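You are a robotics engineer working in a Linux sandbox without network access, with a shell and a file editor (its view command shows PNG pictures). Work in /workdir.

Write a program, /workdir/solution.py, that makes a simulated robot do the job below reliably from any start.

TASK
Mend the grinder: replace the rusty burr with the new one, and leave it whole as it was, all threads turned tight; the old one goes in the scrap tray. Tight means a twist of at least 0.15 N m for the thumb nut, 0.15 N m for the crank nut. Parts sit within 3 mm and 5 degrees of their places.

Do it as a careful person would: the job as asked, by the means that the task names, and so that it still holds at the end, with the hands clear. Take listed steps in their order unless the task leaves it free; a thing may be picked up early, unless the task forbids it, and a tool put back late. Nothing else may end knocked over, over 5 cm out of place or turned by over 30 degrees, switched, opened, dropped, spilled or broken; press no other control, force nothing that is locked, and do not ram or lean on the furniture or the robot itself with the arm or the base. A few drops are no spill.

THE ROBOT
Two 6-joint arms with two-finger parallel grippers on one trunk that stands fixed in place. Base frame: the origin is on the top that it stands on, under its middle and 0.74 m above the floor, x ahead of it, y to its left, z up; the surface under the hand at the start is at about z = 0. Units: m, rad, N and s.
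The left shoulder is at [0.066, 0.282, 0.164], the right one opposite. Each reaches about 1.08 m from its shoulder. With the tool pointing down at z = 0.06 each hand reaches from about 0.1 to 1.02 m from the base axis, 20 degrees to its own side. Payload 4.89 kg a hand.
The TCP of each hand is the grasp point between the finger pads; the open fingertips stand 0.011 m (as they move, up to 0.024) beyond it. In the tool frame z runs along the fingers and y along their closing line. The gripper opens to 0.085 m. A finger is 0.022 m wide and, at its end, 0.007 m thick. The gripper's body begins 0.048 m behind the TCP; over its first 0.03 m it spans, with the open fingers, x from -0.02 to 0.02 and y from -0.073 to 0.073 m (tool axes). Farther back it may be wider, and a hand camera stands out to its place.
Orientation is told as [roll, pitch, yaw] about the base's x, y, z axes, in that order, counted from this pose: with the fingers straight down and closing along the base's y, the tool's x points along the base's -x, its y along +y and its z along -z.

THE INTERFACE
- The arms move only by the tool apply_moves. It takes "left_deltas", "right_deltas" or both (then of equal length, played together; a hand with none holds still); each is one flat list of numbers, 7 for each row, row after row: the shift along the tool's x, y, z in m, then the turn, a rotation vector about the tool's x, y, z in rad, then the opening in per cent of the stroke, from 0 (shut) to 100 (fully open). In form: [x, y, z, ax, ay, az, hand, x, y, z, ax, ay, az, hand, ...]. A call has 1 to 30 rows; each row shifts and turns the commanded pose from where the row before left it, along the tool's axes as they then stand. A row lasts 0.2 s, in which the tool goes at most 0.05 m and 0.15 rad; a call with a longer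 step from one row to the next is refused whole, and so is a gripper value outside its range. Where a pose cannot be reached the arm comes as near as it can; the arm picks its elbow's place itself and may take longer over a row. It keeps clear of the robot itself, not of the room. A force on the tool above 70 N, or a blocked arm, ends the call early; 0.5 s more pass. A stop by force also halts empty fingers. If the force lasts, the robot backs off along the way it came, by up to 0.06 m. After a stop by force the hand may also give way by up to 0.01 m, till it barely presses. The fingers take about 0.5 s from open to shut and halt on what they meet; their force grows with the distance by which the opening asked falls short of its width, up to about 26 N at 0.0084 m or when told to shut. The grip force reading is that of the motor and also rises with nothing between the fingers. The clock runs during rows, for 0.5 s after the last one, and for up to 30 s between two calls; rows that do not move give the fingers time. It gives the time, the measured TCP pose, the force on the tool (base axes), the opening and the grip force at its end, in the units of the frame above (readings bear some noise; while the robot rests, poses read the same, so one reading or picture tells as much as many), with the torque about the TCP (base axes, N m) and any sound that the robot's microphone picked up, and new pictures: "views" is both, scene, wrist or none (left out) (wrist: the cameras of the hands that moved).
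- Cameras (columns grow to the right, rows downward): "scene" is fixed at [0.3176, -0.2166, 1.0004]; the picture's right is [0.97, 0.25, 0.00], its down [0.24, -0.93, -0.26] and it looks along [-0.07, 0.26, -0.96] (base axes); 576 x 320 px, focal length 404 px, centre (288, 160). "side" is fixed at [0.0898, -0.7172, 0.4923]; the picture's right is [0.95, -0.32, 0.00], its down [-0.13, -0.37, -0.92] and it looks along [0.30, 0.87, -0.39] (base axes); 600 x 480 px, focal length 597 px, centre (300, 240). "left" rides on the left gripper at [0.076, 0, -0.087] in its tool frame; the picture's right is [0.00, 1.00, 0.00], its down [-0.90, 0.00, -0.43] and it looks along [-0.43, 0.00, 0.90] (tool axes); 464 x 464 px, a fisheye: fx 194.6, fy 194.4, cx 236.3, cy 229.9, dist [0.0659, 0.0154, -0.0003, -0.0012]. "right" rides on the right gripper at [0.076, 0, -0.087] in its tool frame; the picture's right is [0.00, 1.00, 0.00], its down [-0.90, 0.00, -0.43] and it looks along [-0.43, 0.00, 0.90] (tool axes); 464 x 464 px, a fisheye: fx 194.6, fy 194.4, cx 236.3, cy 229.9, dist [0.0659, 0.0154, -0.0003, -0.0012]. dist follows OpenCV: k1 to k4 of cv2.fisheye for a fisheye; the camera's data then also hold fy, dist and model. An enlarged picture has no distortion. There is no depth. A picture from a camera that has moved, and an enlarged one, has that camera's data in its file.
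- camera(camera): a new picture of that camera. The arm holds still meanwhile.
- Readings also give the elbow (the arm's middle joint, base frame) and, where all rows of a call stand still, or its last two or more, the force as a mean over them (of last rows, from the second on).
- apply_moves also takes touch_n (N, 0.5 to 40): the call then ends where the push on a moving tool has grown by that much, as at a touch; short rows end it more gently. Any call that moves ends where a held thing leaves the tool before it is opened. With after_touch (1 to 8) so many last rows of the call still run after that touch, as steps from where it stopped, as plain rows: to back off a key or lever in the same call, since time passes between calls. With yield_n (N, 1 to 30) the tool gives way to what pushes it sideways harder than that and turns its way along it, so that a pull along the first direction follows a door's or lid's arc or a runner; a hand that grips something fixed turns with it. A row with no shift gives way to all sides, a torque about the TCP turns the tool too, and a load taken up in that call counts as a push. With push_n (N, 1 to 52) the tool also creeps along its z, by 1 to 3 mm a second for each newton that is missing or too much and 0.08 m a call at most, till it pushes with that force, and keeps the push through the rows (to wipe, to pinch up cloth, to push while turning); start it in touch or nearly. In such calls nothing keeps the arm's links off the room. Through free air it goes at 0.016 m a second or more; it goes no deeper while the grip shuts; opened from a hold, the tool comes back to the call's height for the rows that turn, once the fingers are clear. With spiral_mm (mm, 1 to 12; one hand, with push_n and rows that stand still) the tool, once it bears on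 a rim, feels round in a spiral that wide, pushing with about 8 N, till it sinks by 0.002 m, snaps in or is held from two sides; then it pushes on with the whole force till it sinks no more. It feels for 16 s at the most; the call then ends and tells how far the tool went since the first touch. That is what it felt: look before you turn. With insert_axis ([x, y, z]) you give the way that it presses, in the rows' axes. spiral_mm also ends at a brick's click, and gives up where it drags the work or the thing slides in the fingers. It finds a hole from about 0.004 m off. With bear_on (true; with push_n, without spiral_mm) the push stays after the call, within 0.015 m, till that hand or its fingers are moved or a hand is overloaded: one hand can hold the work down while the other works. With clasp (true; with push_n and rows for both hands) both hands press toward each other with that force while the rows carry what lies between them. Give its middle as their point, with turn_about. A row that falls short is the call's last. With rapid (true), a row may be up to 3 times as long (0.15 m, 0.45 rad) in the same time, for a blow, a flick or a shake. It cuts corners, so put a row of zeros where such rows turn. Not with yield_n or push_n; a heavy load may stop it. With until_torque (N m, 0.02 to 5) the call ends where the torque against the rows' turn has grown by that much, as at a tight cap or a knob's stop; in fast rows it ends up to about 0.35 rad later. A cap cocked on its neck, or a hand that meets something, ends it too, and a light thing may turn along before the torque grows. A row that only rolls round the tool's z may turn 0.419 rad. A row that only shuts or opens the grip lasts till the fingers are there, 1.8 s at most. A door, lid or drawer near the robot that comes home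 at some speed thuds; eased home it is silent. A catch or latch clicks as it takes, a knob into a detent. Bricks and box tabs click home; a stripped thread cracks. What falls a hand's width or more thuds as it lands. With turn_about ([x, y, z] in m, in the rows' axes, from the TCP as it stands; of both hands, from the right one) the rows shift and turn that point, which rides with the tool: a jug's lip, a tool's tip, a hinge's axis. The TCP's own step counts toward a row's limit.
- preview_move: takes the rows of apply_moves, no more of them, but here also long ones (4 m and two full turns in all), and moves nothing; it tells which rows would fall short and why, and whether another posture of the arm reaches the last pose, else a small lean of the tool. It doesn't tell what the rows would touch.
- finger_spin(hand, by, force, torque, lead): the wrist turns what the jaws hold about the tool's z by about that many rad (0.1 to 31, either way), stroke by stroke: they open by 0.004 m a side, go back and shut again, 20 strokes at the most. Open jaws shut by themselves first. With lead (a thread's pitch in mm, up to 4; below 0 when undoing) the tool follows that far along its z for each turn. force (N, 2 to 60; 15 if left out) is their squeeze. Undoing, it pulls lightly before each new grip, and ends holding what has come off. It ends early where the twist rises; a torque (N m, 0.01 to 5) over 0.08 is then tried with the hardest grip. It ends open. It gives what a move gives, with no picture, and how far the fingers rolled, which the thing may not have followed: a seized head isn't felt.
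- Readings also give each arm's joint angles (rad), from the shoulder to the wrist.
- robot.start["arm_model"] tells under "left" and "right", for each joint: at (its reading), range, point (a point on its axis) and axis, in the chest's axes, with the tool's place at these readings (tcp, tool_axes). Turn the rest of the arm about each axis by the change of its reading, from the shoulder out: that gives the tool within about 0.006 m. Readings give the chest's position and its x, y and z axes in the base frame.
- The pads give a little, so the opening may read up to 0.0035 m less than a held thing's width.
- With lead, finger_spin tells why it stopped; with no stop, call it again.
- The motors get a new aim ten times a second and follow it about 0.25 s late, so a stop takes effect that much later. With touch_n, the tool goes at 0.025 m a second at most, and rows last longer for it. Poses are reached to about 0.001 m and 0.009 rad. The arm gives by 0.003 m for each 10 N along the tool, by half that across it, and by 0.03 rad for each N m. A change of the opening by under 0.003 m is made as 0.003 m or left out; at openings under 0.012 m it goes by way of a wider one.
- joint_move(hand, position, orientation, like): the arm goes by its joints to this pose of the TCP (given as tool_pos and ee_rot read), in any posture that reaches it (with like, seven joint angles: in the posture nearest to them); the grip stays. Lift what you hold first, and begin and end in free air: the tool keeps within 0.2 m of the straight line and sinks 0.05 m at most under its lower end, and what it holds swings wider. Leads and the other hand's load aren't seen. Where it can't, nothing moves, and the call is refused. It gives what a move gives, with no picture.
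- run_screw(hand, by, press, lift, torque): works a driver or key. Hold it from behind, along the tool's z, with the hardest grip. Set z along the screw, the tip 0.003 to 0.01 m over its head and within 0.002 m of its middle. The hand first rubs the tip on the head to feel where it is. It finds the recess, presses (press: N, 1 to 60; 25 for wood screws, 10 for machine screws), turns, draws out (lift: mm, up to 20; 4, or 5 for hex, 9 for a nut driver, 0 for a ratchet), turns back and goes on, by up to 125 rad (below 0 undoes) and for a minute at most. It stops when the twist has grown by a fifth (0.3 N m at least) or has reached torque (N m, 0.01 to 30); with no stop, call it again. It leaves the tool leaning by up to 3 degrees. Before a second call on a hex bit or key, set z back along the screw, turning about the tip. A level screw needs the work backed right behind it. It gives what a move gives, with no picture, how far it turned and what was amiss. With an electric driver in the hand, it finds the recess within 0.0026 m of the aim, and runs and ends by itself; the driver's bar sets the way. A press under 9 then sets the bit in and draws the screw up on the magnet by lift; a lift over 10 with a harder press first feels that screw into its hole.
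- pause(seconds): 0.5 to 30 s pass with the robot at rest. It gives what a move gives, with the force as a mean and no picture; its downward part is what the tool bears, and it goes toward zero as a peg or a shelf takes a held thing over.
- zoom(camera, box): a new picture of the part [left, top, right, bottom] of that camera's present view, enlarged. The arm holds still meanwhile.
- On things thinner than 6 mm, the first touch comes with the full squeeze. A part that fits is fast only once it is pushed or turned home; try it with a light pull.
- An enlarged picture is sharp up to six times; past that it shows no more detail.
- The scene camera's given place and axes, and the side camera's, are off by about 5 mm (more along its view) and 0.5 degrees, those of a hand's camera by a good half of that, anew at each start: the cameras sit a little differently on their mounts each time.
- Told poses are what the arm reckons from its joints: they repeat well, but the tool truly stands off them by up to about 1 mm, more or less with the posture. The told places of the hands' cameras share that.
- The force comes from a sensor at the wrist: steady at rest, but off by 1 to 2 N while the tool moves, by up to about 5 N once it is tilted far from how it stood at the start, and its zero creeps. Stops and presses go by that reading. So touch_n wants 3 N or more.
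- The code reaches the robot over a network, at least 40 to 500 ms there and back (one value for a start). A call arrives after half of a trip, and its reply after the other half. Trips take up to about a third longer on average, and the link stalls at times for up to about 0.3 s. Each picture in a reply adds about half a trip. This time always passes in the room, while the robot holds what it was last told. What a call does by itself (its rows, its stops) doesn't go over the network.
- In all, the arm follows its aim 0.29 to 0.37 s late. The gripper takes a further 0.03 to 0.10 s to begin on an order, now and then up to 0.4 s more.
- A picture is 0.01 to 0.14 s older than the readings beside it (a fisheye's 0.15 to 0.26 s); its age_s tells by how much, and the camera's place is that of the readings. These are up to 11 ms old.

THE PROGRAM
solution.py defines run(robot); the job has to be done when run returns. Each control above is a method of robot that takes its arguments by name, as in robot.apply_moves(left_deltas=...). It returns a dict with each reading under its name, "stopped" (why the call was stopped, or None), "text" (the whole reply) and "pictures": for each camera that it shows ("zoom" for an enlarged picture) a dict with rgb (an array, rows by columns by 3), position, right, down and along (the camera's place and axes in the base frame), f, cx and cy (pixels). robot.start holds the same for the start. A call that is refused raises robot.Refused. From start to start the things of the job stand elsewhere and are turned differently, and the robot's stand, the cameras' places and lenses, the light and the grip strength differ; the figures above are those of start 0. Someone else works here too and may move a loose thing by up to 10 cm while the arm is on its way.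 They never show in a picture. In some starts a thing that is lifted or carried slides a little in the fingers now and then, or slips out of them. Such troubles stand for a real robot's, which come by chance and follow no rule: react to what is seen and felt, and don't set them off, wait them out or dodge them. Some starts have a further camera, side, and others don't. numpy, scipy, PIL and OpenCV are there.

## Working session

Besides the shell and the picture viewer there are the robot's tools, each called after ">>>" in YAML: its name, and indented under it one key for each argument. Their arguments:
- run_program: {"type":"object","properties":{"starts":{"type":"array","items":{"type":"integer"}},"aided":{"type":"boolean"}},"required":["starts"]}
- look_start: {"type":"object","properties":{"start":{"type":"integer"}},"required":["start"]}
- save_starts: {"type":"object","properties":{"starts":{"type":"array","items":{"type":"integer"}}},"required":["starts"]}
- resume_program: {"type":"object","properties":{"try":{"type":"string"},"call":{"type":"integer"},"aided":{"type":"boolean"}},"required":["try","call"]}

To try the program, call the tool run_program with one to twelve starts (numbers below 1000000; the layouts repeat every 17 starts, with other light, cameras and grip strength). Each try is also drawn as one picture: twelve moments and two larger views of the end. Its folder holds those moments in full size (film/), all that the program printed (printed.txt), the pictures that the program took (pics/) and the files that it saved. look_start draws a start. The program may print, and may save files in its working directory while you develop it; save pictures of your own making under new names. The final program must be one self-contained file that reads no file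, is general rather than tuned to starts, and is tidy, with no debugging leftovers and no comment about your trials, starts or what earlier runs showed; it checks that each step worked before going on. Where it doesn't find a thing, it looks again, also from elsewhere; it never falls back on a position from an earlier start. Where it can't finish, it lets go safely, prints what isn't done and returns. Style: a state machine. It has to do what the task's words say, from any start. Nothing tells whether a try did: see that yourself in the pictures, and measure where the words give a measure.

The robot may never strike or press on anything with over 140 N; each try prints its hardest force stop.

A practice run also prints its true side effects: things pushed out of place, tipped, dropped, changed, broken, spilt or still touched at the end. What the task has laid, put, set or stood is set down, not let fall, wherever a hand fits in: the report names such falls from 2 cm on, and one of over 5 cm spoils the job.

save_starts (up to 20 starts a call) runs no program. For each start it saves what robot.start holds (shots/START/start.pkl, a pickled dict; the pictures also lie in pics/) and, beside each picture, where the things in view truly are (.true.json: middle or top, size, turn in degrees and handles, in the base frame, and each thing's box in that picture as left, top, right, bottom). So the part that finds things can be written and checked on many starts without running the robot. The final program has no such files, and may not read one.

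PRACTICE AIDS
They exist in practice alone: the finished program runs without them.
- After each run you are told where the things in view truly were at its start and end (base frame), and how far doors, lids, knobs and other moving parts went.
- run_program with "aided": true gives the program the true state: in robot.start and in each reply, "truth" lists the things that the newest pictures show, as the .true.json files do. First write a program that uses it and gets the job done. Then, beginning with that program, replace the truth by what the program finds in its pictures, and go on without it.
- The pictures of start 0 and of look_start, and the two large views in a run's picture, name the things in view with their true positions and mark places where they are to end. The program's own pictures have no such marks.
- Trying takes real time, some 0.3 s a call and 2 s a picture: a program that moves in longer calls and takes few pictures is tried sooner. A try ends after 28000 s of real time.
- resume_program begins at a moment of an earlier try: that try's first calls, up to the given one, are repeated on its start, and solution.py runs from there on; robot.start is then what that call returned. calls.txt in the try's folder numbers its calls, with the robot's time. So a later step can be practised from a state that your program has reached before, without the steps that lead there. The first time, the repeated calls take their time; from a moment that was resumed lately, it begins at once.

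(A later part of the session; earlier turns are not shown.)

```bash
cd /workdir; cat src/63_grasps.py; sed -n '/UNDO_THUMB_NUT first/,$p' runs/023_start2/log.txt | grep -v "STOP/SOUND stopped in row .*force on the tool ch" | grep -v "lower ->" | cut -c1-170 | head -90
```

```text
# ---------------------------------------------------------------- grasps: poses of the tool in a part's axes

FINGER_PLAY = 0.02
BURR_LEAN = 0.87
GRIP_HEIGHTS = {CRANK_NUT: 0.011, THUMB_NUTS[0]: 0.0155, THUMB_NUTS[1]: 0.0155}


def on_nut(nut_, pose, yaw):
    """The tool's pose on an upright nut."""
    return tool_pose(pose.p + UP * GRIP_HEIGHTS[nut_], yaw)


def usual_grasps(part):
    """The grasps with which a part goes on and comes off.

    At a burr the hand leans, camera on top, so that the spindle passes between the camera and the fingers.
    """
    if part in NUTS:
        return [on_nut(part, ORIGIN, yaw) for yaw in turns(TURN, 12)]
    if part in BURRS:
        return [tool_pose((0, 0, -0.013), yaw, BURR_LEAN).backed(0.012) for yaw in turns(TURN, 24)]
    if part is HOPPER:
        return [tool_pose((0, 0, 0.096), yaw) for yaw in (0, math.pi)]
    return [tool_pose((0.028, 0, 0.01), 0)]


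def clear_of_part(part, grasp, span):
    """Whether the hand can come in to that grasp, and shut, without meeting the rest of the part."""
    points = grasp.inverse().apply(part.shape.points)
    coming = np.vstack([points + UP * back for back in np.arange(0, 0.04, 0.008)])
    return not (any(block.holds(points).any() for block in gripper_blocks(span + 0.002))
                or any(block.holds(coming).any() for block in gripper_blocks(span + FINGER_PLAY - 0.004))
                or gap(HAND_SPHERES, np.column_stack([points, np.zeros(len(points))])) < 0.003)


def handle_grasp(part, pose, goal, axes):
    """With the tool's axes given: the grasp that covers most of the part's handle, and how much of it.

    The fingertips stay off the ground both where the part lies (pose) and where it is to stand (goal).
    """
    x, lower, upper, span = part.handle
    handle, tip = pose.apply(np.linspace((x, 0, lower), (x, 0, upper), 5)), fingertip(span)
    ground, options = part.foot(pose), []
    for across, depth in itertools.product(around(0, 0.008, 9), (0, 0.001, 0.002, 0.004, 0.006, 0.009, 0.013, 0.018)):
        tool = Pose(handle.mean(0) + axes @ vec(across, 0, depth - tip), axes)
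        grasp = pose.inverse() @ tool
        if lowest_fingertip(tool, span) > ground + 0.001 and lowest_fingertip(goal @ grasp, span) > -0.002:
            on_pad = tool.inverse().apply(handle)
            inset = np.minimum(0.011 - np.abs(on_pad[:, 0]), tip - on_pad[:, 2])
            options.append((grasp, float(np.clip(inset / 0.005, 0, 1).mean())))
    options.sort(key=lambda option: -option[1])
    return next((option for option in options[:12] if clear_of_part(part, option[0], span)), (None, 0.0))


def righting_grasps(part, pose, tilt):
    """Grasps by which the part can be tipped about the fingers' closing line to lie at that tilt.

    Returns (grasp, the part's new axes), the best first.
    """
    lean = bearing(pose.axis)
    found = []
    for yaw in lean + turns(TURN, 2 if math.sin(pose.tilt) > 0.15 else 12):
        toward = heading(lean if math.sin(pose.tilt) > 0.15 else yaw)
        for side in (1, -1) if tilt and pose.tilt > 2.9 else (1,):
            axes = swing(pose.axis, side * toward * math.sin(tilt) + UP * math.cos(tilt)) @ pose.R
            if tilt and part in (CRANK, HOPPER) and abs(axes[2, 0]) > 0.2:
                continue
            goal = part.lying(axes, np.zeros(3))
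            for pitch in around(0, 1.3, 21):
                tool = tool_axes(yaw, pitch)
                slant = max(abs(pitch), math.acos(np.clip(-(axes @ pose.R.T @ tool)[2, 2], -1, 1)))
                grasp, cover = handle_grasp(part, pose, goal, tool) if slant < 1.35 else (None, 0.0)
                if cover > 0.3:
                    found.append((cover - 0.5 * slant, grasp, axes))
    return [option[1:] for option in sorted(found, key=lambda option: -option[0])]
[207 373s] ===== 5 UNDO_THUMB_NUT first thumb nut
[210 379s] box m=0.83 [389.3  55.5   0.4] yaw 82.6 tilt 0.0 d=[-0.9  0.1  0.4] | T [0.39, 0.055, 0.053] -143.0 0
[214 385s] first thumb nut m=0.89 [400.5 137.  101.1] yaw 0.0 tilt 0.0 d=[0.6 0.2 0.1] | T [0.4, 0.137, 0.101] -143.0 0
[295 540s]   comes_free True
[299 546s]    STOP/SOUND stopped in row 5 (left hand): the held thing left the tool; the comman []
[299 546s] PRINT UNDO_THUMB_NUT: the first thumb nut is not in the left fingers
[299 546s] ===== 6 RECOVER first thumb nut
[305 555s] box m=0.79 [389.5  55.5   0.4] yaw 82.6 tilt 0.0 d=[ 0.2 -0.   0.4] | T [0.39, 0.055, 0.053] -142.0 0
[305 555s] ===== 7 SEARCH first thumb nut
[308 559s] suspects [0.3397 0.1438] ['[0.329 0.102 0.012] 0.66', '[0.372 0.135 0.012] 0.65', '[0.399 0.137 0.096] 0.63']
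[314 568s] resolve first thumb nut m=0.36 [318.1 107.6  14.6] yaw -89.9 tilt 80.4  | T [0.398, 0.137, 0.108] -60.0 24
[320 576s] resolve first thumb nut m=0.37 [367.8 138.4  23.6] yaw 37.7 tilt 70.6  | T [0.398, 0.137, 0.108] -60.0 24
[323 581s] suspects [0.4 0.2] ['[0.366 0.13  0.012] 0.85', '[0.328 0.104 0.013] 0.75', '[0.334 0.103 0.023] 0.74']
[326 586s] suspects [0.24 0.2 ] ['[0.311 0.275 0.012] 0.46', '[0.314 0.266 0.014] 0.46']
[329 591s] suspects [0.4  0.04] ['[0.4   0.062 0.101] 0.52', '[0.406 0.049 0.1  ] 0.51', '[0.381 0.065 0.094] 0.49']
[332 596s] suspects [0.24 0.04] ['[0.307 0.023 0.101] 0.72', '[0.289 0.047 0.101] 0.70', '[0.297 0.037 0.101] 0.69']
[338 605s] resolve first thumb nut m=0.29 [325.7 112.1  68.8] yaw -95.0 tilt 86.9  | T [0.398, 0.137, 0.108] -60.0 24
[344 613s] resolve first thumb nut m=0.37 [354.7 127.2  13.1] yaw -142.4 tilt 91.1  | T [0.398, 0.137, 0.108] -60.0 24
[350 621s] resolve first thumb nut m=0.41 [317.6  12.7  95.9] yaw 128.9 tilt 79.3  | T [0.379, -0.026, 0.101] -142.0 0
[357 634s] resolve first thumb nut m=0.31 [427.7 126.5   2.6] yaw -52.3 tilt 89.2  | T [0.398, 0.137, 0.108] -60.0 24
[363 644s] resolve first thumb nut m=0.37 [301.4  45.   79. ] yaw -52.5 tilt 92.8  | T [0.379, -0.026, 0.101] -142.0 0
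[366 650s] suspects [0.4  0.36] ['[0.426 0.338 0.022] 0.53', '[0.41  0.394 0.023] 0.53', '[0.417 0.362 0.022] 0.52']
[369 655s] suspects [0.56 0.2 ] ['[0.469 0.243 0.007] 0.66', '[0.468 0.152 0.007] 0.60', '[0.468 0.243 0.007] 0.55']
[372 660s] suspects [0.24 0.36] ['[0.285 0.329 0.007] 0.59', '[0.284 0.33  0.007] 0.58', '[0.283 0.33  0.016] 0.56']
[375 666s] suspects [0.56 0.04] ['[ 0.584 -0.011  0.1  ] 0.74', '[ 0.585 -0.027  0.1  ] 0.69', '[0.497 0.029 0.1  ] 0.62']
[378 673s] suspects [0.08 0.2 ] []
[382 683s] suspects [ 0.4  -0.12] ['[ 0.371 -0.045  0.1  ] 0.66', '[ 0.4   -0.093  0.013] 0.63', '[ 0.384 -0.093  0.013] 0.59']
[386 694s] suspects [0.08 0.04] []
[390 705s] suspects [ 0.24 -0.12] ['[ 0.314 -0.137  0.012] 0.68', '[ 0.314 -0.155  0.012] 0.63', '[ 0.318 -0.167  0.012] 0.57']
[397 720s] resolve first thumb nut m=0.40 [587.1 -25.6  77.9] yaw 93.5 tilt 88.7  | T [0.379, -0.026, 0.101] -142.0 0
[403 728s] resolve first thumb nut m=0.41 [583.  -32.3  90.3] yaw 93.2 tilt 71.9  | T [0.379, -0.026, 0.101] -142.0 0
[410 744s] resolve first thumb nut m=0.49 [ 316.7 -129.    34.4] yaw -90.1 tilt 88.5  | T [0.379, -0.026, 0.101] -142.0 0
[417 759s] resolve first thumb nut m=0.46 [368.3 -39.8  88.8] yaw 129.8 tilt 89.9  | T [0.379, -0.026, 0.101] -142.0 0
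[423 769s] resolve first thumb nut m=0.41 [468.7 242.4   5.9] yaw 38.0 tilt 5.1  | T [0.398, 0.137, 0.108] -60.0 24
[426 774s] suspects [0.56 0.36] []
[429 780s] suspects [0.08 0.36] ['[0.088 0.328 0.013] 0.47']
[433 791s] suspects [ 0.56 -0.12] ['[ 0.548 -0.042  0.013] 0.71', '[ 0.547 -0.034  0.012] 0.71', '[ 0.564 -0.133  0.013] 0.62']
[436 798s] suspects [ 0.08 -0.12] []
[441 812s] suspects [0.4  0.52] []
[444 816s] suspects [0.24 0.52] []
[448 824s] suspects [ 0.4  -0.28] ['[ 0.427 -0.185  0.013] 0.61', '[ 0.322 -0.205  0.013] 0.61', '[ 0.427 -0.204  0.013] 0.60']
[451 829s] suspects [ 0.24 -0.28] ['[ 0.318 -0.183  0.012] 0.68', '[ 0.308 -0.185  0.012] 0.64', '[ 0.314 -0.215  0.013] 0.60']
[455 838s] suspects [0.56 0.52] []
[458 844s] suspects [0.08 0.52] ['[0.08  0.515 0.012] 0.55', '[0.009 0.471 0.013] 0.50', '[0.175 0.615 0.013] 0.45']
[462 855s] suspects [ 0.56 -0.28] []
[465 861s] suspects [ 0.08 -0.28] ['[ 0.03  -0.222  0.013] 0.49', '[ 0.108 -0.366  0.013] 0.48']
[468 866s] suspects [ 0.4  -0.44] ['[ 0.375 -0.529  0.013] 0.58', '[ 0.418 -0.528  0.012] 0.50']
[471 871s] suspects [ 0.24 -0.44] []
[474 876s] suspects [ 0.56 -0.44] ['[ 0.55  -0.536  0.012] 0.45']
[477 882s] suspects [ 0.08 -0.44] ['[ 0.128 -0.378  0.012] 0.58', '[ 0.115 -0.372  0.013] 0.55', '[ 0.134 -0.392  0.013] 0.46']
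[484 897s] resolve first thumb nut m=0.41 [552.4 -42.1  10.4] yaw 93.2 tilt 70.1  | T [0.379, -0.026, 0.101] -142.0 0
[491 914s] resolve first thumb nut m=0.44 [ 318.2 -168.9   -6.1] yaw -88.6 tilt 94.0  | T [0.379, -0.026, 0.101] -142.0 0
[497 921s] resolve first thumb nut m=0.49 [ 317.3 -173.3    3.7] yaw -89.7 tilt 91.2  | T [0.379, -0.026, 0.101] -142.0 0
[503 930s] resolve first thumb nut m=0.33 [ 564.5 -132.9    8.9] yaw -176.7 tilt 90.0  | T [0.379, -0.026, 0.101] -142.0 0
[509 937s] resolve first thumb nut m=0.47 [ 428.8 -188.9   -2.1] yaw 91.7 tilt 89.7  | T [0.379, -0.026, 0.101] -142.0 0
[509 937s] ===== 8 UNDO_THUMB_NUT second thumb nut
[513 948s] box m=0.73 [389.3  54.9   0.4] yaw 82.6 tilt 0.0 d=[-0.2 -0.6  0.4] | T [0.39, 0.055, 0.053] -142.0 0
[517 954s] second thumb nut m=0.88 [378.7 -25.9 101.1] yaw -0.0 tilt 0.0 d=[-0.1  0.5  0.1] | T [0.379, -0.026, 0.101] -142.0 0
[596 1108s]   comes_free True
[602 1115s] held second thumb nut m=0.77 [275.2 -50.7  23.2] yaw 0.0 tilt 0.8 d=[ 0.6 -1.  -1.7] | T [0.275, -0.051, 0.023] -19.0 0
[609 1124s] second thumb nut m=0.75 [275.3 -50.2   7.1] yaw 0.0 tilt 0.7 d=[ 0.3 -0.3  0.1] | T [0.275, -0.05, 0.007] -19.0 0
[609 1124s] ===== 9 LIFT_OFF hopper
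[612 1129s] box m=0.69 [389.2  54.3   0.2] yaw 82.2 tilt 0.0 d=[-0.2 -0.6  0.2] | T [0.389, 0.054, 0.053] -143.0 0
[616 1134s] hopper m=0.80 [389.   53.9 133.3] yaw 82.4 tilt 0.0 d=[-0.2 -0.4  0.3] | T [0.389, 0.054, 0.133] -98.0 0
[633 1155s] PRINT LIFT_OFF: the hopper does not come free
[633 1155s] ===== 10 RECOVER hopper
[639 1169s] held hopper m=0.83 [200.4  99.4  62.8] yaw 82.3 tilt 1.1 d=[ 0.3 -2.1 -0.5] | T [0.201, 0.1, 0.062] -98.0 1
[646 1178s] hopper m=0.82 [200.6 100.2  45.6] yaw 82.4 tilt 0.2 d=[0.7 0.2 0.6] | T [0.201, 0.1, 0.045] -98.0 0
[649 1182s] box m=0.79 [389.1  53.5   0.1] yaw 82.5 tilt 0.0 d=[-0.1 -0.8  0.1] | T [0.388, 0.054, 0.053] -143.0 0
[649 1182s] ===== 11 SEARCH first thumb nut
[652 1186s] suspects [0.3397 0.1438] ['[0.378 0.144 0.101] 0.73', '[0.323 0.097 0.012] 0.64', '[0.311 0.087 0.012] 0.61']
[658 1194s] resolve first thumb nut m=0.35 [372.1 138.9  79.8] yaw -136.9 tilt 87.3  | T [0.21, 0.183, 0.013] -55.0 0
[664 1202s] resolve first thumb nut m=0.32 [312.8 107.9  21.1] yaw 90.6 tilt 98.6  | T [0.21, 0.183, 0.013] -55.0 0
[667 1208s] suspects [0.4 0.2] ['[0.418 0.143 0.101] 0.74', '[0.353 0.119 0.012] 0.70', '[0.395 0.159 0.101] 0.70']
[670 1213s] suspects [0.24 0.2 ] ['[0.211 0.182 0.008] 0.97', '[0.21  0.182 0.008] 0.68', '[0.314 0.263 0.014] 0.56']
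[673 1218s] suspects [0.4  0.04] []
[676 1223s] suspects [0.24 0.04] ['[0.298 0.032 0.101] 0.73', '[0.314 0.011 0.101] 0.72', '[0.306 0.021 0.101] 0.72']
[682 1232s] resolve first thumb nut m=0.83 [210.  183.   13.2] yaw -0.3 tilt 0.8  | T [0.21, 0.183, 0.013] -55.0 0
[682 1232s] ===== 12 SCRAP_OLD_BURR rusty burr
[686 1242s] scrap tray m=1.00 [ 372.2 -157.7   -0.2] yaw 91.2 tilt 0.0 d=[ 2.7 -0.2 -0.2] | T [0.372, -0.158, 0.013] -89.0 0
[689 1247s] box m=0.78 [388.2  53.9  -0. ] yaw 82.6 tilt 0.0 d=[-0.9  0.5 -0. ] | T [0.388, 0.054, 0.053] -143.0 0
[692 1250s] spindle m=0.97 [388.2  53.9 209. ] yaw -51.5 tilt 0.0 d=[-0. -0. -0.] | T [0.388, 0.054, 0.137] -52.0 0
[711 1282s] held rusty burr m=0.97 [ 371.7 -157.9   48.8] yaw -26.5 tilt 0.3 d=[-0.3 -0.5 -0.1] | T [0.372, -0.158, 0.048] -27.0 0
[723 1296s] rusty burr m=0.92 [ 372.4 -158.    19.6] yaw -22.8 tilt 0.3 d=[ 0.1 -0.4  0.6] | T [0.372, -0.158, 0.019] -23.0 0
[723 1296s] ===== 13 PUT_ON new burr
[727 1306s] box m=0.74 [388.1  53.4   0.1] yaw 82.6 tilt 0.0 d=[-0.1 -0.5  0.1] | T [0.388, 0.054, 0.053] -143.0 0
[730 1309s] spindle m=0.98 [388.   53.6 209. ] yaw -51.8 tilt 0.0 d=[-0.1  0.2  0. ] | T [0.388, 0.054, 0.137] -52.0 0
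[736 1317s] resolve new burr m=0.76 [286.9 334.4  22.2] yaw -83.8 tilt 28.2 d=[-0.3 -0.1  0.6] | T [0.287, 0.335, 0.022] 2.0 28
[740 1327s] REJECT new burr m=0.18 [293.2 334.7  22.2] yaw 17.1 tilt 28.0 d=[ 7.  -1.   0.7] | T [0.245, 0.39, 0.015] -120.0 0
[740 1327s] PRINT PUT_ON: the new burr is not seen where it should be
```

```bash
cd /workdir; sed -n '/PUT_ON: the new burr is not seen/,$p' runs/023_start2/log.txt | grep -v "STOP/SOUND stopped in row .*force on the tool ch" | grep -v "lower ->" | cut -c1-150 | head -42; echo; sed -n '/PRINT/,$p' runs/023_start12/log.txt | grep -v "force on the tool ch" | grep -v "lower ->\|stroke" | cut -c1-150 | head -52
```

```text
[740 1327s] PRINT PUT_ON: the new burr is not seen where it should be
[740 1327s] ===== 14 RECOVER new burr
[745 1335s] box m=0.76 [388.1  53.2   0.2] yaw 82.6 tilt 0.0 d=[-0.1 -0.3  0.2] | T [0.388, 0.054, 0.053] -143.0 0
[745 1335s] ===== 15 SEARCH new burr
[751 1344s] resolve new burr m=0.25 [275.3 347.2   9.7] yaw -71.6 tilt 104.4  | T [0.245, 0.39, 0.015] -120.0 0
[754 1352s] suspects [0.2869 0.3344] ['[0.244 0.39  0.014] 0.79', '[0.25  0.392 0.02 ] 0.65', '[0.241 0.395 0.02 ] 0.63']
[754 1352s]    cpu 11
[760 1370s] resolve new burr m=0.71 [244.6 389.8  15.6] yaw 149.9 tilt 0.9  | T [0.245, 0.39, 0.015] -120.0 0
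[760 1370s] ===== 16 PUT_ON new burr
[763 1380s] box m=0.68 [388.2  53.2   0.1] yaw 82.6 tilt 0.0 d=[0.1 0.  0.1] | T [0.388, 0.054, 0.053] -143.0 0
[766 1384s] spindle m=0.98 [387.7  53.7 209. ] yaw -51.9 tilt 0.0 d=[-0.3  0.4  0. ] | T [0.388, 0.054, 0.137] -52.0 0
[772 1392s] resolve new burr m=0.70 [244.7 389.9  15.6] yaw 60.1 tilt 0.6 d=[0.1 0.1 0.3] | T [0.245, 0.39, 0.015] -120.0 0
[776 1402s] new burr m=0.72 [244.9 390.   14.9] yaw 59.9 tilt 0.6 d=[ 0.1  0.  -0.3] | T [0.245, 0.39, 0.015] -120.0 0
[794 1424s]    STOP/SOUND stopped in row 9 (left hand): the held thing left the tool; the comman ['heard: thud']
[794 1424s] PRINT PUT_ON: the new burr is not in the left fingers
[794 1424s] ===== 17 RECOVER new burr
[800 1434s] box m=0.75 [388.   53.3   0.2] yaw 82.6 tilt 0.0 d=[-0.1  0.1  0.2] | T [0.388, 0.054, 0.053] -143.0 0
[800 1434s] ===== 18 SEARCH new burr
[803 1439s] suspects [0.2495 0.3751] ['[0.254 0.448 0.015] 0.89', '[0.292 0.418 0.015] 0.57', '[0.259 0.437 0.021] 0.51']
[803 1439s]    cpu 10
[809 1456s] resolve new burr m=0.81 [254.5 448.2  15.8] yaw -10.9 tilt 105.5  | T [0.255, 0.449, 0.016] 135.0 106
[809 1456s] ===== 19 STAND_UP new burr
[813 1467s] new burr m=0.69 [254.6 447.4  15.5] yaw -8.0 tilt 105.8 d=[ 0.  -0.8 -0.1] | T [0.255, 0.449, 0.016] 135.0 106
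[833 1497s] held new burr m=0.80 [225.9 349.5  32.4] yaw -100.1 tilt 111.6 d=[ 1.5 -0.3 -3.6] | T [0.226, 0.349, 0.033] 17.0 111
[845 1511s] new burr m=0.78 [224.  349.2  14.6] yaw -101.2 tilt 106.4 d=[-0.7  0.1 -0.9] | T [0.225, 0.348, 0.016] 40.0 106
[845 1511s] ===== 20 SEARCH new burr
[851 1522s] resolve new burr m=0.77 [224.9 348.   16.3] yaw -99.4 tilt 105.5  | T [0.225, 0.348, 0.016] 40.0 106
[851 1522s] ===== 21 STAND_UP new burr
[856 1540s] new burr m=0.78 [224.4 348.   14.2] yaw -99.3 tilt 105.9 d=[-0.5  0.  -1.3] | T [0.225, 0.348, 0.016] 40.0 106
[877 1572s] held new burr m=0.61 [276.1 148.2  33.3] yaw -8.9 tilt 105.9 d=[-0.2 -1.5 -0.6] | T [0.277, 0.149, 0.034] 129.0 106
[889 1586s] new burr m=0.68 [277.  148.2  12.8] yaw -9.2 tilt 105.9 d=[ 1.9 -1.7 -2.6] | T [0.278, 0.15, 0.016] 136.0 106
[889 1586s] ===== 22 SEARCH new burr
[896 1601s] resolve new burr m=0.63 [277.5 150.1  16.2] yaw -14.8 tilt 105.4  | T [0.278, 0.15, 0.016] 136.0 106
[896 1601s] ===== 23 STAND_UP new burr
[900 1613s] new burr m=0.52 [276.9 149.   13.7] yaw -13.5 tilt 105.2 d=[-0.6 -1.2 -1.8] | T [0.278, 0.15, 0.016] 136.0 106
[915 1632s] held new burr m=0.62 [399.6 224.3  32.7] yaw -41.1 tilt 105.6 d=[ 0.1 -0.4 -0.6] | T [0.4, 0.225, 0.034] 102.0 107
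[924 1643s] new burr m=0.68 [398.2 228.   15.3] yaw -44.3 tilt 106.3 d=[-1.4  2.6 -0.2] | T [0.399, 0.228, 0.016] 65.0 106
[924 1643s] ===== 24 SEARCH new burr
[930 1650s] resolve new burr m=0.85 [398.5 228.4  16.4] yaw -42.9 tilt 105.7  | T [0.399, 0.228, 0.016] 65.0 106
[930 1650s] ===== 25 STAND_UP new burr
[934 1660s] new burr m=0.76 [398.1 227.9  15.1] yaw -44.2 tilt 106.1 d=[-0.4 -0.6 -0.4] | T [0.399, 0.228, 0.016] 65.0 106
[954 1682s] held new burr m=0.73 [399.7 224.8  30.8] yaw -44.0 tilt 106.2 d=[-1.2 -0.8 -2.8] | T [0.401, 0.226, 0.033] 75.0 109

[612 1043s] PRINT FIT_THUMB_NUT: the first thumb nut is not in the left fingers
[612 1043s] ===== 12 RECOVER first thumb nut
[618 1052s] box m=0.74 [211.3 128.2   0.2] yaw 152.0 tilt 0.0 d=[-0.1  0.1  0.2] 
[618 1052s] ===== 13 SEARCH first thumb nut
[622 1062s] suspects [ 0.1762 -0.0501] ['[ 0.115 -0.066  0.007] 0.87', '[ 0.115 -0.066  0.006] 0.78', '[0.173 0.022 0.095] 0.54']
[628 1070s] resolve first thumb nut m=0.79 [115.  -66.2   7.4] yaw -0.4 tilt 179.8  
[628 1070s] ===== 14 STAND_UP first thumb nut
[628 1070s]    cpu 19
[632 1094s] first thumb nut m=0.70 [115.3 -66.    6.9] yaw -0.0 tilt 179.2 d=[ 0.4  0.2 -0.1] 
[652 1114s] held first thumb nut m=0.68 [124.4 -99.3  25.1] yaw -0.2 tilt 179.4 d=[ 0.2  0.9 -0.5] | T [0.124, -0.099, 0.025] -12.0 179
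[664 1128s] first thumb nut m=0.70 [123.6 -99.7   6.4] yaw -0.1 tilt 179.4 d=[-1.3  0.4 -0.6] | T [0.123, -0.1, 0.007] -13.0 180
[664 1128s] ===== 15 SEARCH first thumb nut
[670 1134s] resolve first thumb nut m=0.76 [123.6 -99.8   7.3] yaw -0.4 tilt 179.5  | T [0.123, -0.1, 0.007] -13.0 180
[670 1134s] ===== 16 STAND_UP first thumb nut
[674 1140s] first thumb nut m=0.77 [ 123.1 -100.4    6.2] yaw -0.1 tilt 179.6 d=[-0.5 -0.5 -1. ] | T [0.123, -0.1, 0.007] -13.0 180
[694 1166s] held first thumb nut m=0.69 [ 124.7 -150.3   30.1] yaw 74.7 tilt 90.1 d=[-0.4 -0.3 -0.6] | T [0.125, -0.15, 0.03] 74.0 90
[701 1174s] REJECT first thumb nut m=0.23 [ 131.  -159.9   12.7] yaw 75.6 tilt 91.3 d=[ 5.9 -9.9  0.1] | T [0.122, -0.164, 0.013] -105.0 90
[701 1174s] PRINT STAND_UP: the first thumb nut is not seen where it should be
[701 1174s] ===== 17 RECOVER first thumb nut
[708 1189s] box m=0.73 [211.4 128.3   0.3] yaw 152.0 tilt 0.0 d=[0.1 0.1 0.3] | T [0.211, 0.129, 0.053] -73.0 0
[708 1189s] ===== 18 SEARCH first thumb nut
[715 1202s] resolve first thumb nut m=0.45 [ 121.1 -162.8   -8. ] yaw 90.3 tilt 107.2  | T [0.122, -0.164, 0.013] -105.0 90
[718 1207s] suspects [ 0.125 -0.15 ] ['[ 0.122 -0.165  0.013] 0.84', '[ 0.131 -0.198  0.012] 0.60', '[ 0.133 -0.172  0.007] 0.53']
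[724 1214s] resolve first thumb nut m=0.84 [ 121.7 -164.4   12.7] yaw -105.1 tilt 90.2  | T [0.122, -0.164, 0.013] -105.0 90
[724 1214s] ===== 19 STAND_UP first thumb nut
[724 1214s]    cpu 11
[725 1226s] ===== 20 LIFT_OFF hopper
[729 1236s] box m=0.74 [211.4 128.2   0.3] yaw 152.0 tilt 0.0 d=[-0.1 -0.   0.3] | T [0.211, 0.129, 0.053] -73.0 0
[733 1241s] hopper m=0.72 [211.1 128.1 133.7] yaw 151.8 tilt 0.6 d=[-0.   0.3 -0.1] | T [0.211, 0.128, 0.133] -28.0 0
[750 1268s] held hopper m=0.81 [197.8 -99.8  64.2] yaw 92.4 tilt 0.2 d=[0.4 0.5 0.3] | T [0.197, -0.1, 0.064] -88.0 1
[762 1281s] hopper m=0.75 [ 199.3 -100.5   45.7] yaw 92.2 tilt 0.5 d=[-0.8 -0.8  0.7] | T [0.199, -0.1, 0.045] -88.0 0
[762 1281s] ===== 21 SEARCH first thumb nut
[769 1296s] resolve first thumb nut m=0.82 [ 121.6 -164.3   13.1] yaw -105.1 tilt 90.0 d=[-0.1  0.1  0.7] | T [0.122, -0.164, 0.013] -105.0 90
[769 1296s] ===== 22 STAND_UP first thumb nut
[769 1296s] PRINT STAND_UP: the right arm finds no free way
[769 1296s] ===== 23 RECOVER first thumb nut
[769 1296s]    cpu 11
[775 1318s] box m=0.76 [211.3 128.7   0.1] yaw 152.0 tilt 0.0 d=[-0.   0.5  0.1] | T [0.211, 0.129, 0.053] -73.0 0
[775 1318s] ===== 24 SEARCH first thumb nut
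[782 1331s] resolve first thumb nut m=0.85 [ 121.8 -164.5   12.9] yaw -105.0 tilt 90.1  | T [0.122, -0.164, 0.013] -105.0 90
[782 1331s] ===== 25 STAND_UP first thumb nut
[782 1331s]    cpu 10
[786 1346s] first thumb nut m=0.77 [ 121.3 -164.6   12.6] yaw -105.1 tilt 89.7 d=[-0.5 -0.1  0.2] | T [0.122, -0.164, 0.013] -105.0 90
[806 1370s] held first thumb nut m=0.72 [ 249.9 -225.3   24.8] yaw -105.0 tilt 1.2 d=[ 0.  -0.2  0.6] | T [0.25, -0.225, 0.025] -30.0 0
[818 1382s] first thumb nut m=0.79 [ 250.6 -224.2    7.2] yaw -105.0 tilt 0.8 d=[0.7 0.8 0.2] | T [0.251, -0.224, 0.007] -30.0 0
[818 1382s] ===== 26 PUT_ON hopper
[822 1391s] box m=0.76 [211.4 128.6   0.1] yaw 151.9 tilt 0.0 d=[ 0.  -0.1  0.1] | T [0.211, 0.129, 0.053] -73.0 0
[825 1394s] spindle m=0.73 [210.7 128.6 209.1] yaw -51.7 tilt 0.0 d=[0.2 0.2 0.1] | T [0.21, 0.129, 0.137] -52.0 0
[829 1401s] hopper m=0.73 [ 199.4 -100.5   45.4] yaw 92.2 tilt 0.0 d=[0.2 0.3 0.4] | T [0.199, -0.1, 0.045] -88.0 0
[849 1425s] held hopper m=0.81 [210.3 128.5 271.3] yaw 152.6 tilt 0.6 d=[ 0.  -0.8 -4.3] | T [0.21, 0.129, 0.271] -28.0 0
[862 1448s] held hopper m=0.78 [210.5 128.1 153. ] yaw 151.3 tilt 2.0 d=[ 2.6 -1.6  0.1] | T [0.21, 0.128, 0.152] -29.0 2
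[875 1463s] hopper m=0.83 [211.7 128.3 134.4] yaw 151.8 tilt 0.1 d=[-0.1 -0.   0.6] | T [0.212, 0.129, 0.133] -28.0 0
```

```bash
cd /workdir
cat dev/dry.py; cat src/40_shape.py | sed -n 1,155p; sed -n 1,200p src/25_solids.py | grep -n "def \|class "; grep -n "def fingertip" -A32 src/*.py | cut -d- -f3- | head -60
```

```text
"""planner dry run: ideal robot, eyes replaced by a known world"""
exec(open('/workdir/dev/vt.py').read())
import time, traceback
class Fake:
    class Refused(Exception): pass
    def __init__(self,s):
        self.start=pickle.load(open(f'/workdir/shots/{s}/start.pkl','rb')); self.r=dict(self.start); self.calls=0; self.rows=0; self.job=None; self.r['stopped']=None
    def pose(self,h): return Pose(vec(*self.r[h+'_tool_pos']),Rotation.from_euler('xyz',self.r[h+'_ee_rot']).as_matrix()@TOOL_DOWN)
    def apply_moves(self,left_deltas=None,right_deltas=None,**k):
        h='left' if left_deltas else 'right'; D=np.reshape(left_deltas or right_deltas,(-1,7)); p=self.pose(h); self.calls+=1; self.rows+=len(D)
        arm=self.job.arms[h=='right']
        for d in D:
            roll=np.abs(d[3:5]).max()<1e-4 and np.abs(d[:2]).max()<1e-4
            if np.linalg.norm(d[:3])>.05 or np.linalg.norm(d[3:6])>(.419 if roll else .15): raise RuntimeError(('row too long',d))
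            p=p@Pose(d[:3],rotation(d[3:6]))
        self.r[h+'_tool_pos']=list(p.p); self.r[h+'_ee_rot']=list(Rotation.from_matrix(p.R@TOOL_DOWN).as_euler('xyz'))
        w=D[-1,6]/100*.085; self.r[h+'_opening']=w if w>0 else arm.span*(not self.empty)
        self.r['stopped']='torque' if 'until_torque' in k and self.job.scene.turns[self.job.part]>6.1 else None
        return dict(self.r)
    empty=False
    def pause(self,**k): self.calls+=1; self.r['stopped']=None; return dict(self.r)
    def camera(self,camera): self.calls+=1; return dict(self.r)
    def zoom(self,camera,box): self.calls+=1; return dict(self.r,pictures=dict(zoom=self.start['pictures'][camera]))
def world(s):
    T=pickle.load(open('/workdir/dev/truth.pkl','rb'))[s]; W={}
    g=lambda n,dy=0: Pose.upright(at_height(T[n]['centre'],0),math.radians(T[n]['yaw']+dy))
    W[BOX]=g('grinder box',45); W[TRAY]=g('scrap tray'); W[BOARD]=g('spares board')
    return T,W
LEAF={}
def make(s,verbose=False):
    rb=Fake(s); job=Job(rb); rb.job=job; e=job.eyes; T,W=world(s); P=job.poses
    W[LEAFLET]=Pose(*pickle.load(open('/workdir/dev/leaf.pkl','rb'))[s])
    job.T=T; job.true={}
    def scan(things):
        for arm in e.arms[::-1]: arm.travel(LOOKOUTS[0][arm.side])
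        return {t:W[t] for t in things}
    e.scan=scan
    def locate(thing,arm=None): e.look(at_height(P[thing].p,e.outline(thing).points[0,2]),.29,.115,arm)
    e.locate=locate
    st=dict(first=True)
    def locate_crank(arm):
        locate(BOX,arm)
        if st['first']: e.point_crank(math.radians(T['grinder crank']['yaw'])); st['first']=False
    e.locate_crank=locate_crank
    sw=job.hands.swing_crank
    def swing_crank(yaw): sw(yaw); e.point_crank(yaw)
    job.hands.swing_crank=swing_crank
    e.locate_spindle=lambda arm:(locate(BOX,arm),e.look(P[SPINDLE].p,.15,.02,arm))
    def locate_screw(arm,n): seat=job.scene.seat(n); arm.look_down(at_height(seat.p,STUD_TOP if n in THUMB_NUTS else SPINDLE_TOP),.15,.02); return seat
    e.locate_screw=locate_screw
    def calibrate(arm):
        n=Pose.upright(P[CRANK_NUT].p); ne=arm.neutral_yaw(n.p)
        for turn,o in CALIBRATION_VIEWS: arm.travel(tool_pose(n.spun(ne+turn).apply(o),ne+turn))
    e.calibrate=calibrate
    e.sight=lambda *a,**k:None; e.measure_load=lambda *a:None
    b=T['burr']; job.true[NEW_BURR]=NEW_BURR.lying(rotation(UP*math.radians(b['yaw'])),at_height(b['centre'],.01))
    if b['tilt']>3:
        out=unit(at_height(vec(*b['centre'])-W[BOARD].p,0)); l=W[BOARD].R.T@out; i=int(abs(l[1])>abs(l[0])); out=W[BOARD].R[:,i]*np.sign(l[i]); t=math.radians(b['tilt'])
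        job.true[NEW_BURR]=NEW_BURR.lying(swing(UP,UP*math.cos(t)+out*math.sin(t))@rotation(UP*math.radians(b['yaw'])),at_height(b['centre'],0))
    ins=e.inspect
    def inspect(part,guess):
        global resolve
        tr=job.true.pop(part,None) or guess
        resolve=lambda *a:(tr,1.0)
        r=ins(part,tr)
        if not r: print('   inspect false',part.name,e.possible(part,tr)); P[part]=tr
        return True
    e.inspect=inspect
    e.hunt=lambda part,near:(e.look(at_height(near,0),.32,.1),inspect(part,None))[1]
    return job
def go(job,until=None,verbose=False):
    while job.state is not State.DONE and not (until and until(job)):
        t=time.process_time(); st,part=job.state,job.part; job.step(); t=time.process_time()-t
        if verbose and st is not State.PLAN or t>12: print('  ',st.name,part and part.name,'%.0fs'%t,part in job.poses and (job.poses[part].p.round(3),round(job.poses[part].tilt,2)),flush=True)
if __name__=='__main__':
    for s in map(int,sys.argv[1].split(',')):
        t=time.time(); print('start',s,flush=True); job=make(s)
        try: go(job,verbose=len(sys.argv)>2)
        except Exception: traceback.print_exc()
        print('  calls',job.link.robot.calls,'rows',job.link.robot.rows,'troubles',len(job.troubles),'%.0fs'%(time.time()-t),[(k[0].side[0],k[1].name[0],round(v[1],2)) for k,v in job.hands.sectors.items()],flush=True)


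# ---------------------------------------------------------------- the room that things and arms take

ARM_BASES = {'left': vec(0.06, 0.42, 0.164), 'right': vec(0.06, -0.42, 0.164)}
UPPER_ARM, FOREARM, WRIST_OFFSET, WRIST_LINK, HAND_LENGTH = 0.425, 0.392, 0.133, 0.1, 0.242
STROKE, ROLL_LIMIT = 0.085, 3.0
POLE = beads((0, 0, 0.02), (0, 0, 0.62), 0.055, 11)
FIXTURES = np.vstack([POLE] + [beads(at_height(base, 0.02), base, 0.072, 4) for base in ARM_BASES.values()])


def gap(spheres, others):
    """The least distance between two sets of spheres; either may be a run of sets."""
    a, b = spheres[..., :, None, :], others[..., None, :, :]
    return float((np.linalg.norm(a[..., :3] - b[..., :3], axis=-1) - a[..., 3] - b[..., 3]).min(initial=1.0))


def placed(spheres, pose):
    return np.column_stack([pose.apply(spheres[:, :3]), spheres[:, 3]])


def fingertip(width):
    """How far the fingers reach beyond the TCP."""
    return 0.024 - 0.013 * (width / STROKE) ** 2


def gripper_blocks(width):
    tip, y = fingertip(width), width / 2
    one = [(0.012, y, y + 0.008, -0.02, tip + 0.001), (0.015, y + 0.004, y + 0.02, -0.05, tip - 0.02)]
    fingers = [Block((-x, near, back), (x, far, front)) for x, inner, outer, back, front in one
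               for near, far in ((inner, outer), (-outer, -inner))]
    return fingers + [Block((-0.02, -0.04, -0.2), (0.02, 0.04, -0.048))]


def lowest_fingertip(tool, width):
    corners = [(x, y, fingertip(width)) for x in (-0.011, 0.011) for y in (-width / 2 - 0.007, width / 2 + 0.007)]
    return tool.apply(corners)[:, 2].min()


def finger_spheres(width):
    tip, y = fingertip(width), width / 2
    one = vec((0.008, y + 0.0035, tip - 0.003, 0.0036), (-0.008, y + 0.0035, tip - 0.003, 0.0036),
              (0.0055, y + 0.004, tip - 0.008, 0.006), (-0.0055, y + 0.004, tip - 0.008, 0.006),
              (0, y + 0.006, tip - 0.022, 0.011), (0, y + 0.016, tip - 0.044, 0.016),
              (0, y + 0.02, tip - 0.064, 0.02))
    return np.vstack([one, one * [1, -1, 1, 1]])


HAND_SPHERES = vec((0, 0.025, -0.066, 0.024), (0, -0.025, -0.066, 0.024), (0, 0, -0.105, 0.04),
                   (0, 0, -0.145, 0.042), (0.082, 0, -0.098, 0.02), (0.055, 0, -0.125, 0.018),
                   (-0.042, 0, -0.085, 0.017), (-0.042, 0, -0.11, 0.017))


class Posture:
    """How an arm stands, elbow up, for each of a run of tool poses."""

    def __init__(self, side, poses):
        self.places, self.axes = np.array([pose.p for pose in poses]), np.array([pose.R for pose in poses])
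        base, outward = ARM_BASES[side], 1 if side == 'left' else -1
        fingers = self.axes[:, :, 2]
        wrist = self.places - HAND_LENGTH * fingers
        x, y, _ = (wrist - base).T
        self.azimuth = np.arctan2(y, x) + outward * np.arcsin(np.minimum(WRIST_OFFSET / np.hypot(x, y), 1))
        ahead = np.column_stack([np.cos(self.azimuth), np.sin(self.azimuth), np.zeros(len(poses))])
        across = np.cross(UP, ahead)
        link = np.cross(fingers, across)
        square = np.linalg.norm(link, axis=1)
        link /= square[:, None]
        knuckle = wrist - WRIST_LINK * link
        out, up = ((knuckle - base) * ahead).sum(1), knuckle[:, 2] - base[2]
        elbow = np.arccos(np.clip((out ** 2 + up ** 2 - UPPER_ARM ** 2 - FOREARM ** 2)
                                  / (2 * UPPER_ARM * FOREARM), -1, 1))
        lift = np.arctan2(out, up) - np.arctan2(FOREARM * np.sin(elbow), UPPER_ARM + FOREARM * np.cos(elbow))
        nod = lift + elbow + np.arctan2(link[:, 2], (link * ahead).sum(1))
        self.roll = np.unwrap(np.arctan2(-(link * self.axes[:, :, 1]).sum(1), -(link * self.axes[:, :, 0]).sum(1)))
        self.slack = float(np.min([ROLL_LIMIT - np.abs(self.roll), 2.8 - elbow, elbow - 0.3, lift + 1.5, 1.8 - lift,
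                                   nod + 1.0, 4.6 - nod, 2.8 - np.abs(self.azimuth), square - 0.4,
                                   10 * (np.hypot(x, y) - WRIST_OFFSET - 0.03)]))
        inward = -outward * across
        joint = base + UPPER_ARM * (np.sin(lift)[:, None] * ahead + np.cos(lift)[:, None] * UP)
        self.upper = np.hstack([self.bar(base + 0.145 * inward, joint + 0.145 * inward, 0.058, 7),
                                self.bar(base + 0.08 * inward, base + 0.145 * inward, 0.066, 2)])
        self.fore = self.bar(joint, knuckle - WRIST_OFFSET * inward, 0.046, 8)
        self.wrist = np.hstack([self.bar(knuckle - 0.065 * inward, knuckle - 0.015 * link, 0.045, 2),
                                self.bar(wrist - 0.02 * fingers, wrist + 0.055 * fingers, 0.045, 3)])

    @staticmethod
    def bar(a, b, radius, count):
        centres = np.linspace(a, b, count, axis=1)
        return np.concatenate([centres, np.full((*centres.shape[:2], 1), radius)], axis=-1)

    def carried(self, spheres):
        """Spheres given in the tool's axes, at each pose."""
        centres = self.places[:, None] + spheres[:, :3] @ self.axes.transpose(0, 2, 1)
        return np.concatenate([centres, np.broadcast_to(spheres[:, 3:], (*centres.shape[:2], 1))], axis=-1)


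class Scene:
    """Where the things were last seen, which parts ride on the grinder, and how far each nut is on its thread."""

    def __init__(self):
        self.poses = {}
        self.mounted = {SPINDLE, OLD_BURR, HOPPER, CRANK, *NUTS}
        self.turns = dict.fromkeys(NUTS, THREAD_TURNS)

    def move_box(self, pose):
        change = pose @ self.poses[BOX].inverse()
        for thing in (self.mounted | {BOX}) & set(self.poses):
            self.poses[thing] = change @ self.poses[thing]

    def seat(self, part):
        """Where a part belongs, as the box and the spindle now stand."""
        box, spindle = self.poses[BOX], self.poses[SPINDLE]
        if part is HOPPER:
            return box.shifted(UP * BOX_TOP)
        if part in THUMB_NUTS:
            side = Pose.upright(UP * THUMB_NUT_TOP, math.pi * THUMB_NUTS.index(part))
            return box @ side @ Pose.upright((STUD_RADIUS, 0, 0))
        height = {CRANK_NUT: CRANK_NUT_TOP, CRANK: HUB_TOP}.get(part, BURR_TOP)
        return Pose.upright(at_height(spindle.p, height), spindle.yaw)

    def entry(self, part):
        """How far above its seat a part comes clear of the spindle or of its stud."""
        top = STUD_TOP if part in THUMB_NUTS else SPINDLE_TOP
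        return top - self.seat(part).p[2] - part.shape.points[:, 2].min()

    def hangs(self, part, pose):
        """Whether a part at that pose is on the spindle or on its stud."""
        offset = pose.p - self.seat(part).p
        return (pose.tilt < 0.45 and math.hypot(*offset[:2]) < (0.015 if part is HOPPER else 0.006)
                and -0.008 < offset[2] < self.entry(part) + 0.003)

    def seated(self, part):
        """Whether a part is home; a crank droops till its nut is on."""
        pose, seat = self.poses[part], self.seat(part)
        rise = PITCH * (THREAD_TURNS - self.turns[part]) if part in NUTS else 0.0
        return (abs(pose.p[2] - seat.p[2] - rise) < 0.004 and flat_distance(pose.p, seat.p) < 0.004
                and pose.tilt < (0.21 if part is CRANK else 0.09))

    def over(self, thing, point, margin=0.0):
        """Whether the point lies over the thing's block."""
        middle, half = thing.block
        return bool((np.abs((self.poses[thing] @ middle).inverse().apply(point)) < half + margin)[:2].all())

    def room(self, spheres, ignore=()):
        """The least distance from the spheres to a thing."""
        things = [thing for thing in self.poses if thing not in ignore]
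        least = gap(spheres, np.vstack([NOTHING] + [placed(thing.spheres, self.poses[thing]) for thing in things]))
        for thing in things:
            if thing.block:
                middle, half = thing.block
                beyond = np.abs((self.poses[thing] @ middle).inverse().apply(spheres[..., :3])) - half
                distance = np.linalg.norm(np.maximum(beyond, 0), axis=-1) + np.minimum(beyond.max(-1), 0)
                least = min(least, float((distance - spheres[..., 3]).min(initial=1.0)))
        return least
9:def edge(a, b, spacing):
13:def joined(outlines):
17:class Turned:
20:    def __init__(self, *profile, x=0.0):
24:    def holds(self, points):
29:    def edges(self, eye, spacing):
41:class Block:
42:    def __init__(self, low, high):
45:    def holds(self, points):
48:    def between(self, points, eye):
53:    def edges(self, eye, spacing):
59:class Shape:
62:    def __init__(self, solids, holes, spacing=EDGE_SPACING, roughness=0.0):
66:    def seen_from(self, eye):
src/40_shape.py:22:def fingertip(width):
    """How far the fingers reach beyond the TCP."""
    return 0.024 - 0.013 * (width / STROKE) ** 2


def gripper_blocks(width):
    tip, y = fingertip(width), width / 2
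    one = [(0.012, y, y + 0.008, -0.02, tip + 0.001), (0.015, y + 0.004, y + 0.02, -0.05, tip - 0.02)]
    fingers = [Block((-x, near, back), (x, far, front)) for x, inner, outer, back, front in one
               for near, far in ((inner, outer), (-outer, -inner))]
    return fingers + [Block((-0.02, -0.04, -0.2), (0.02, 0.04, -0.048))]


def lowest_fingertip(tool, width):
    corners = [(x, y, fingertip(width)) for x in (-0.011, 0.011) for y in (-width / 2 - 0.007, width / 2 + 0.007)]
    return tool.apply(corners)[:, 2].min()


def finger_spheres(width):
    tip, y = fingertip(width), width / 2
    one = vec((0.008, y + 0.0035, tip - 0.003, 0.0036), (-0.008, y + 0.0035, tip - 0.003, 0.0036),
              (0.0055, y + 0.004, tip - 0.008, 0.006), (-0.0055, y + 0.004, tip - 0.008, 0.006),
              (0, y + 0.006, tip - 0.022, 0.011), (0, y + 0.016, tip - 0.044, 0.016),
              (0, y + 0.02, tip - 0.064, 0.02))
    return np.vstack([one, one * [1, -1, 1, 1]])


HAND_SPHERES = vec((0, 0.025, -0.066, 0.024), (0, -0.025, -0.066, 0.024), (0, 0, -0.105, 0.04),
                   (0, 0, -0.145, 0.042), (0.082, 0, -0.098, 0.02), (0.055, 0, -0.125, 0.018),
                   (-0.042, 0, -0.085, 0.017), (-0.042, 0, -0.11, 0.017))


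class Posture:
```

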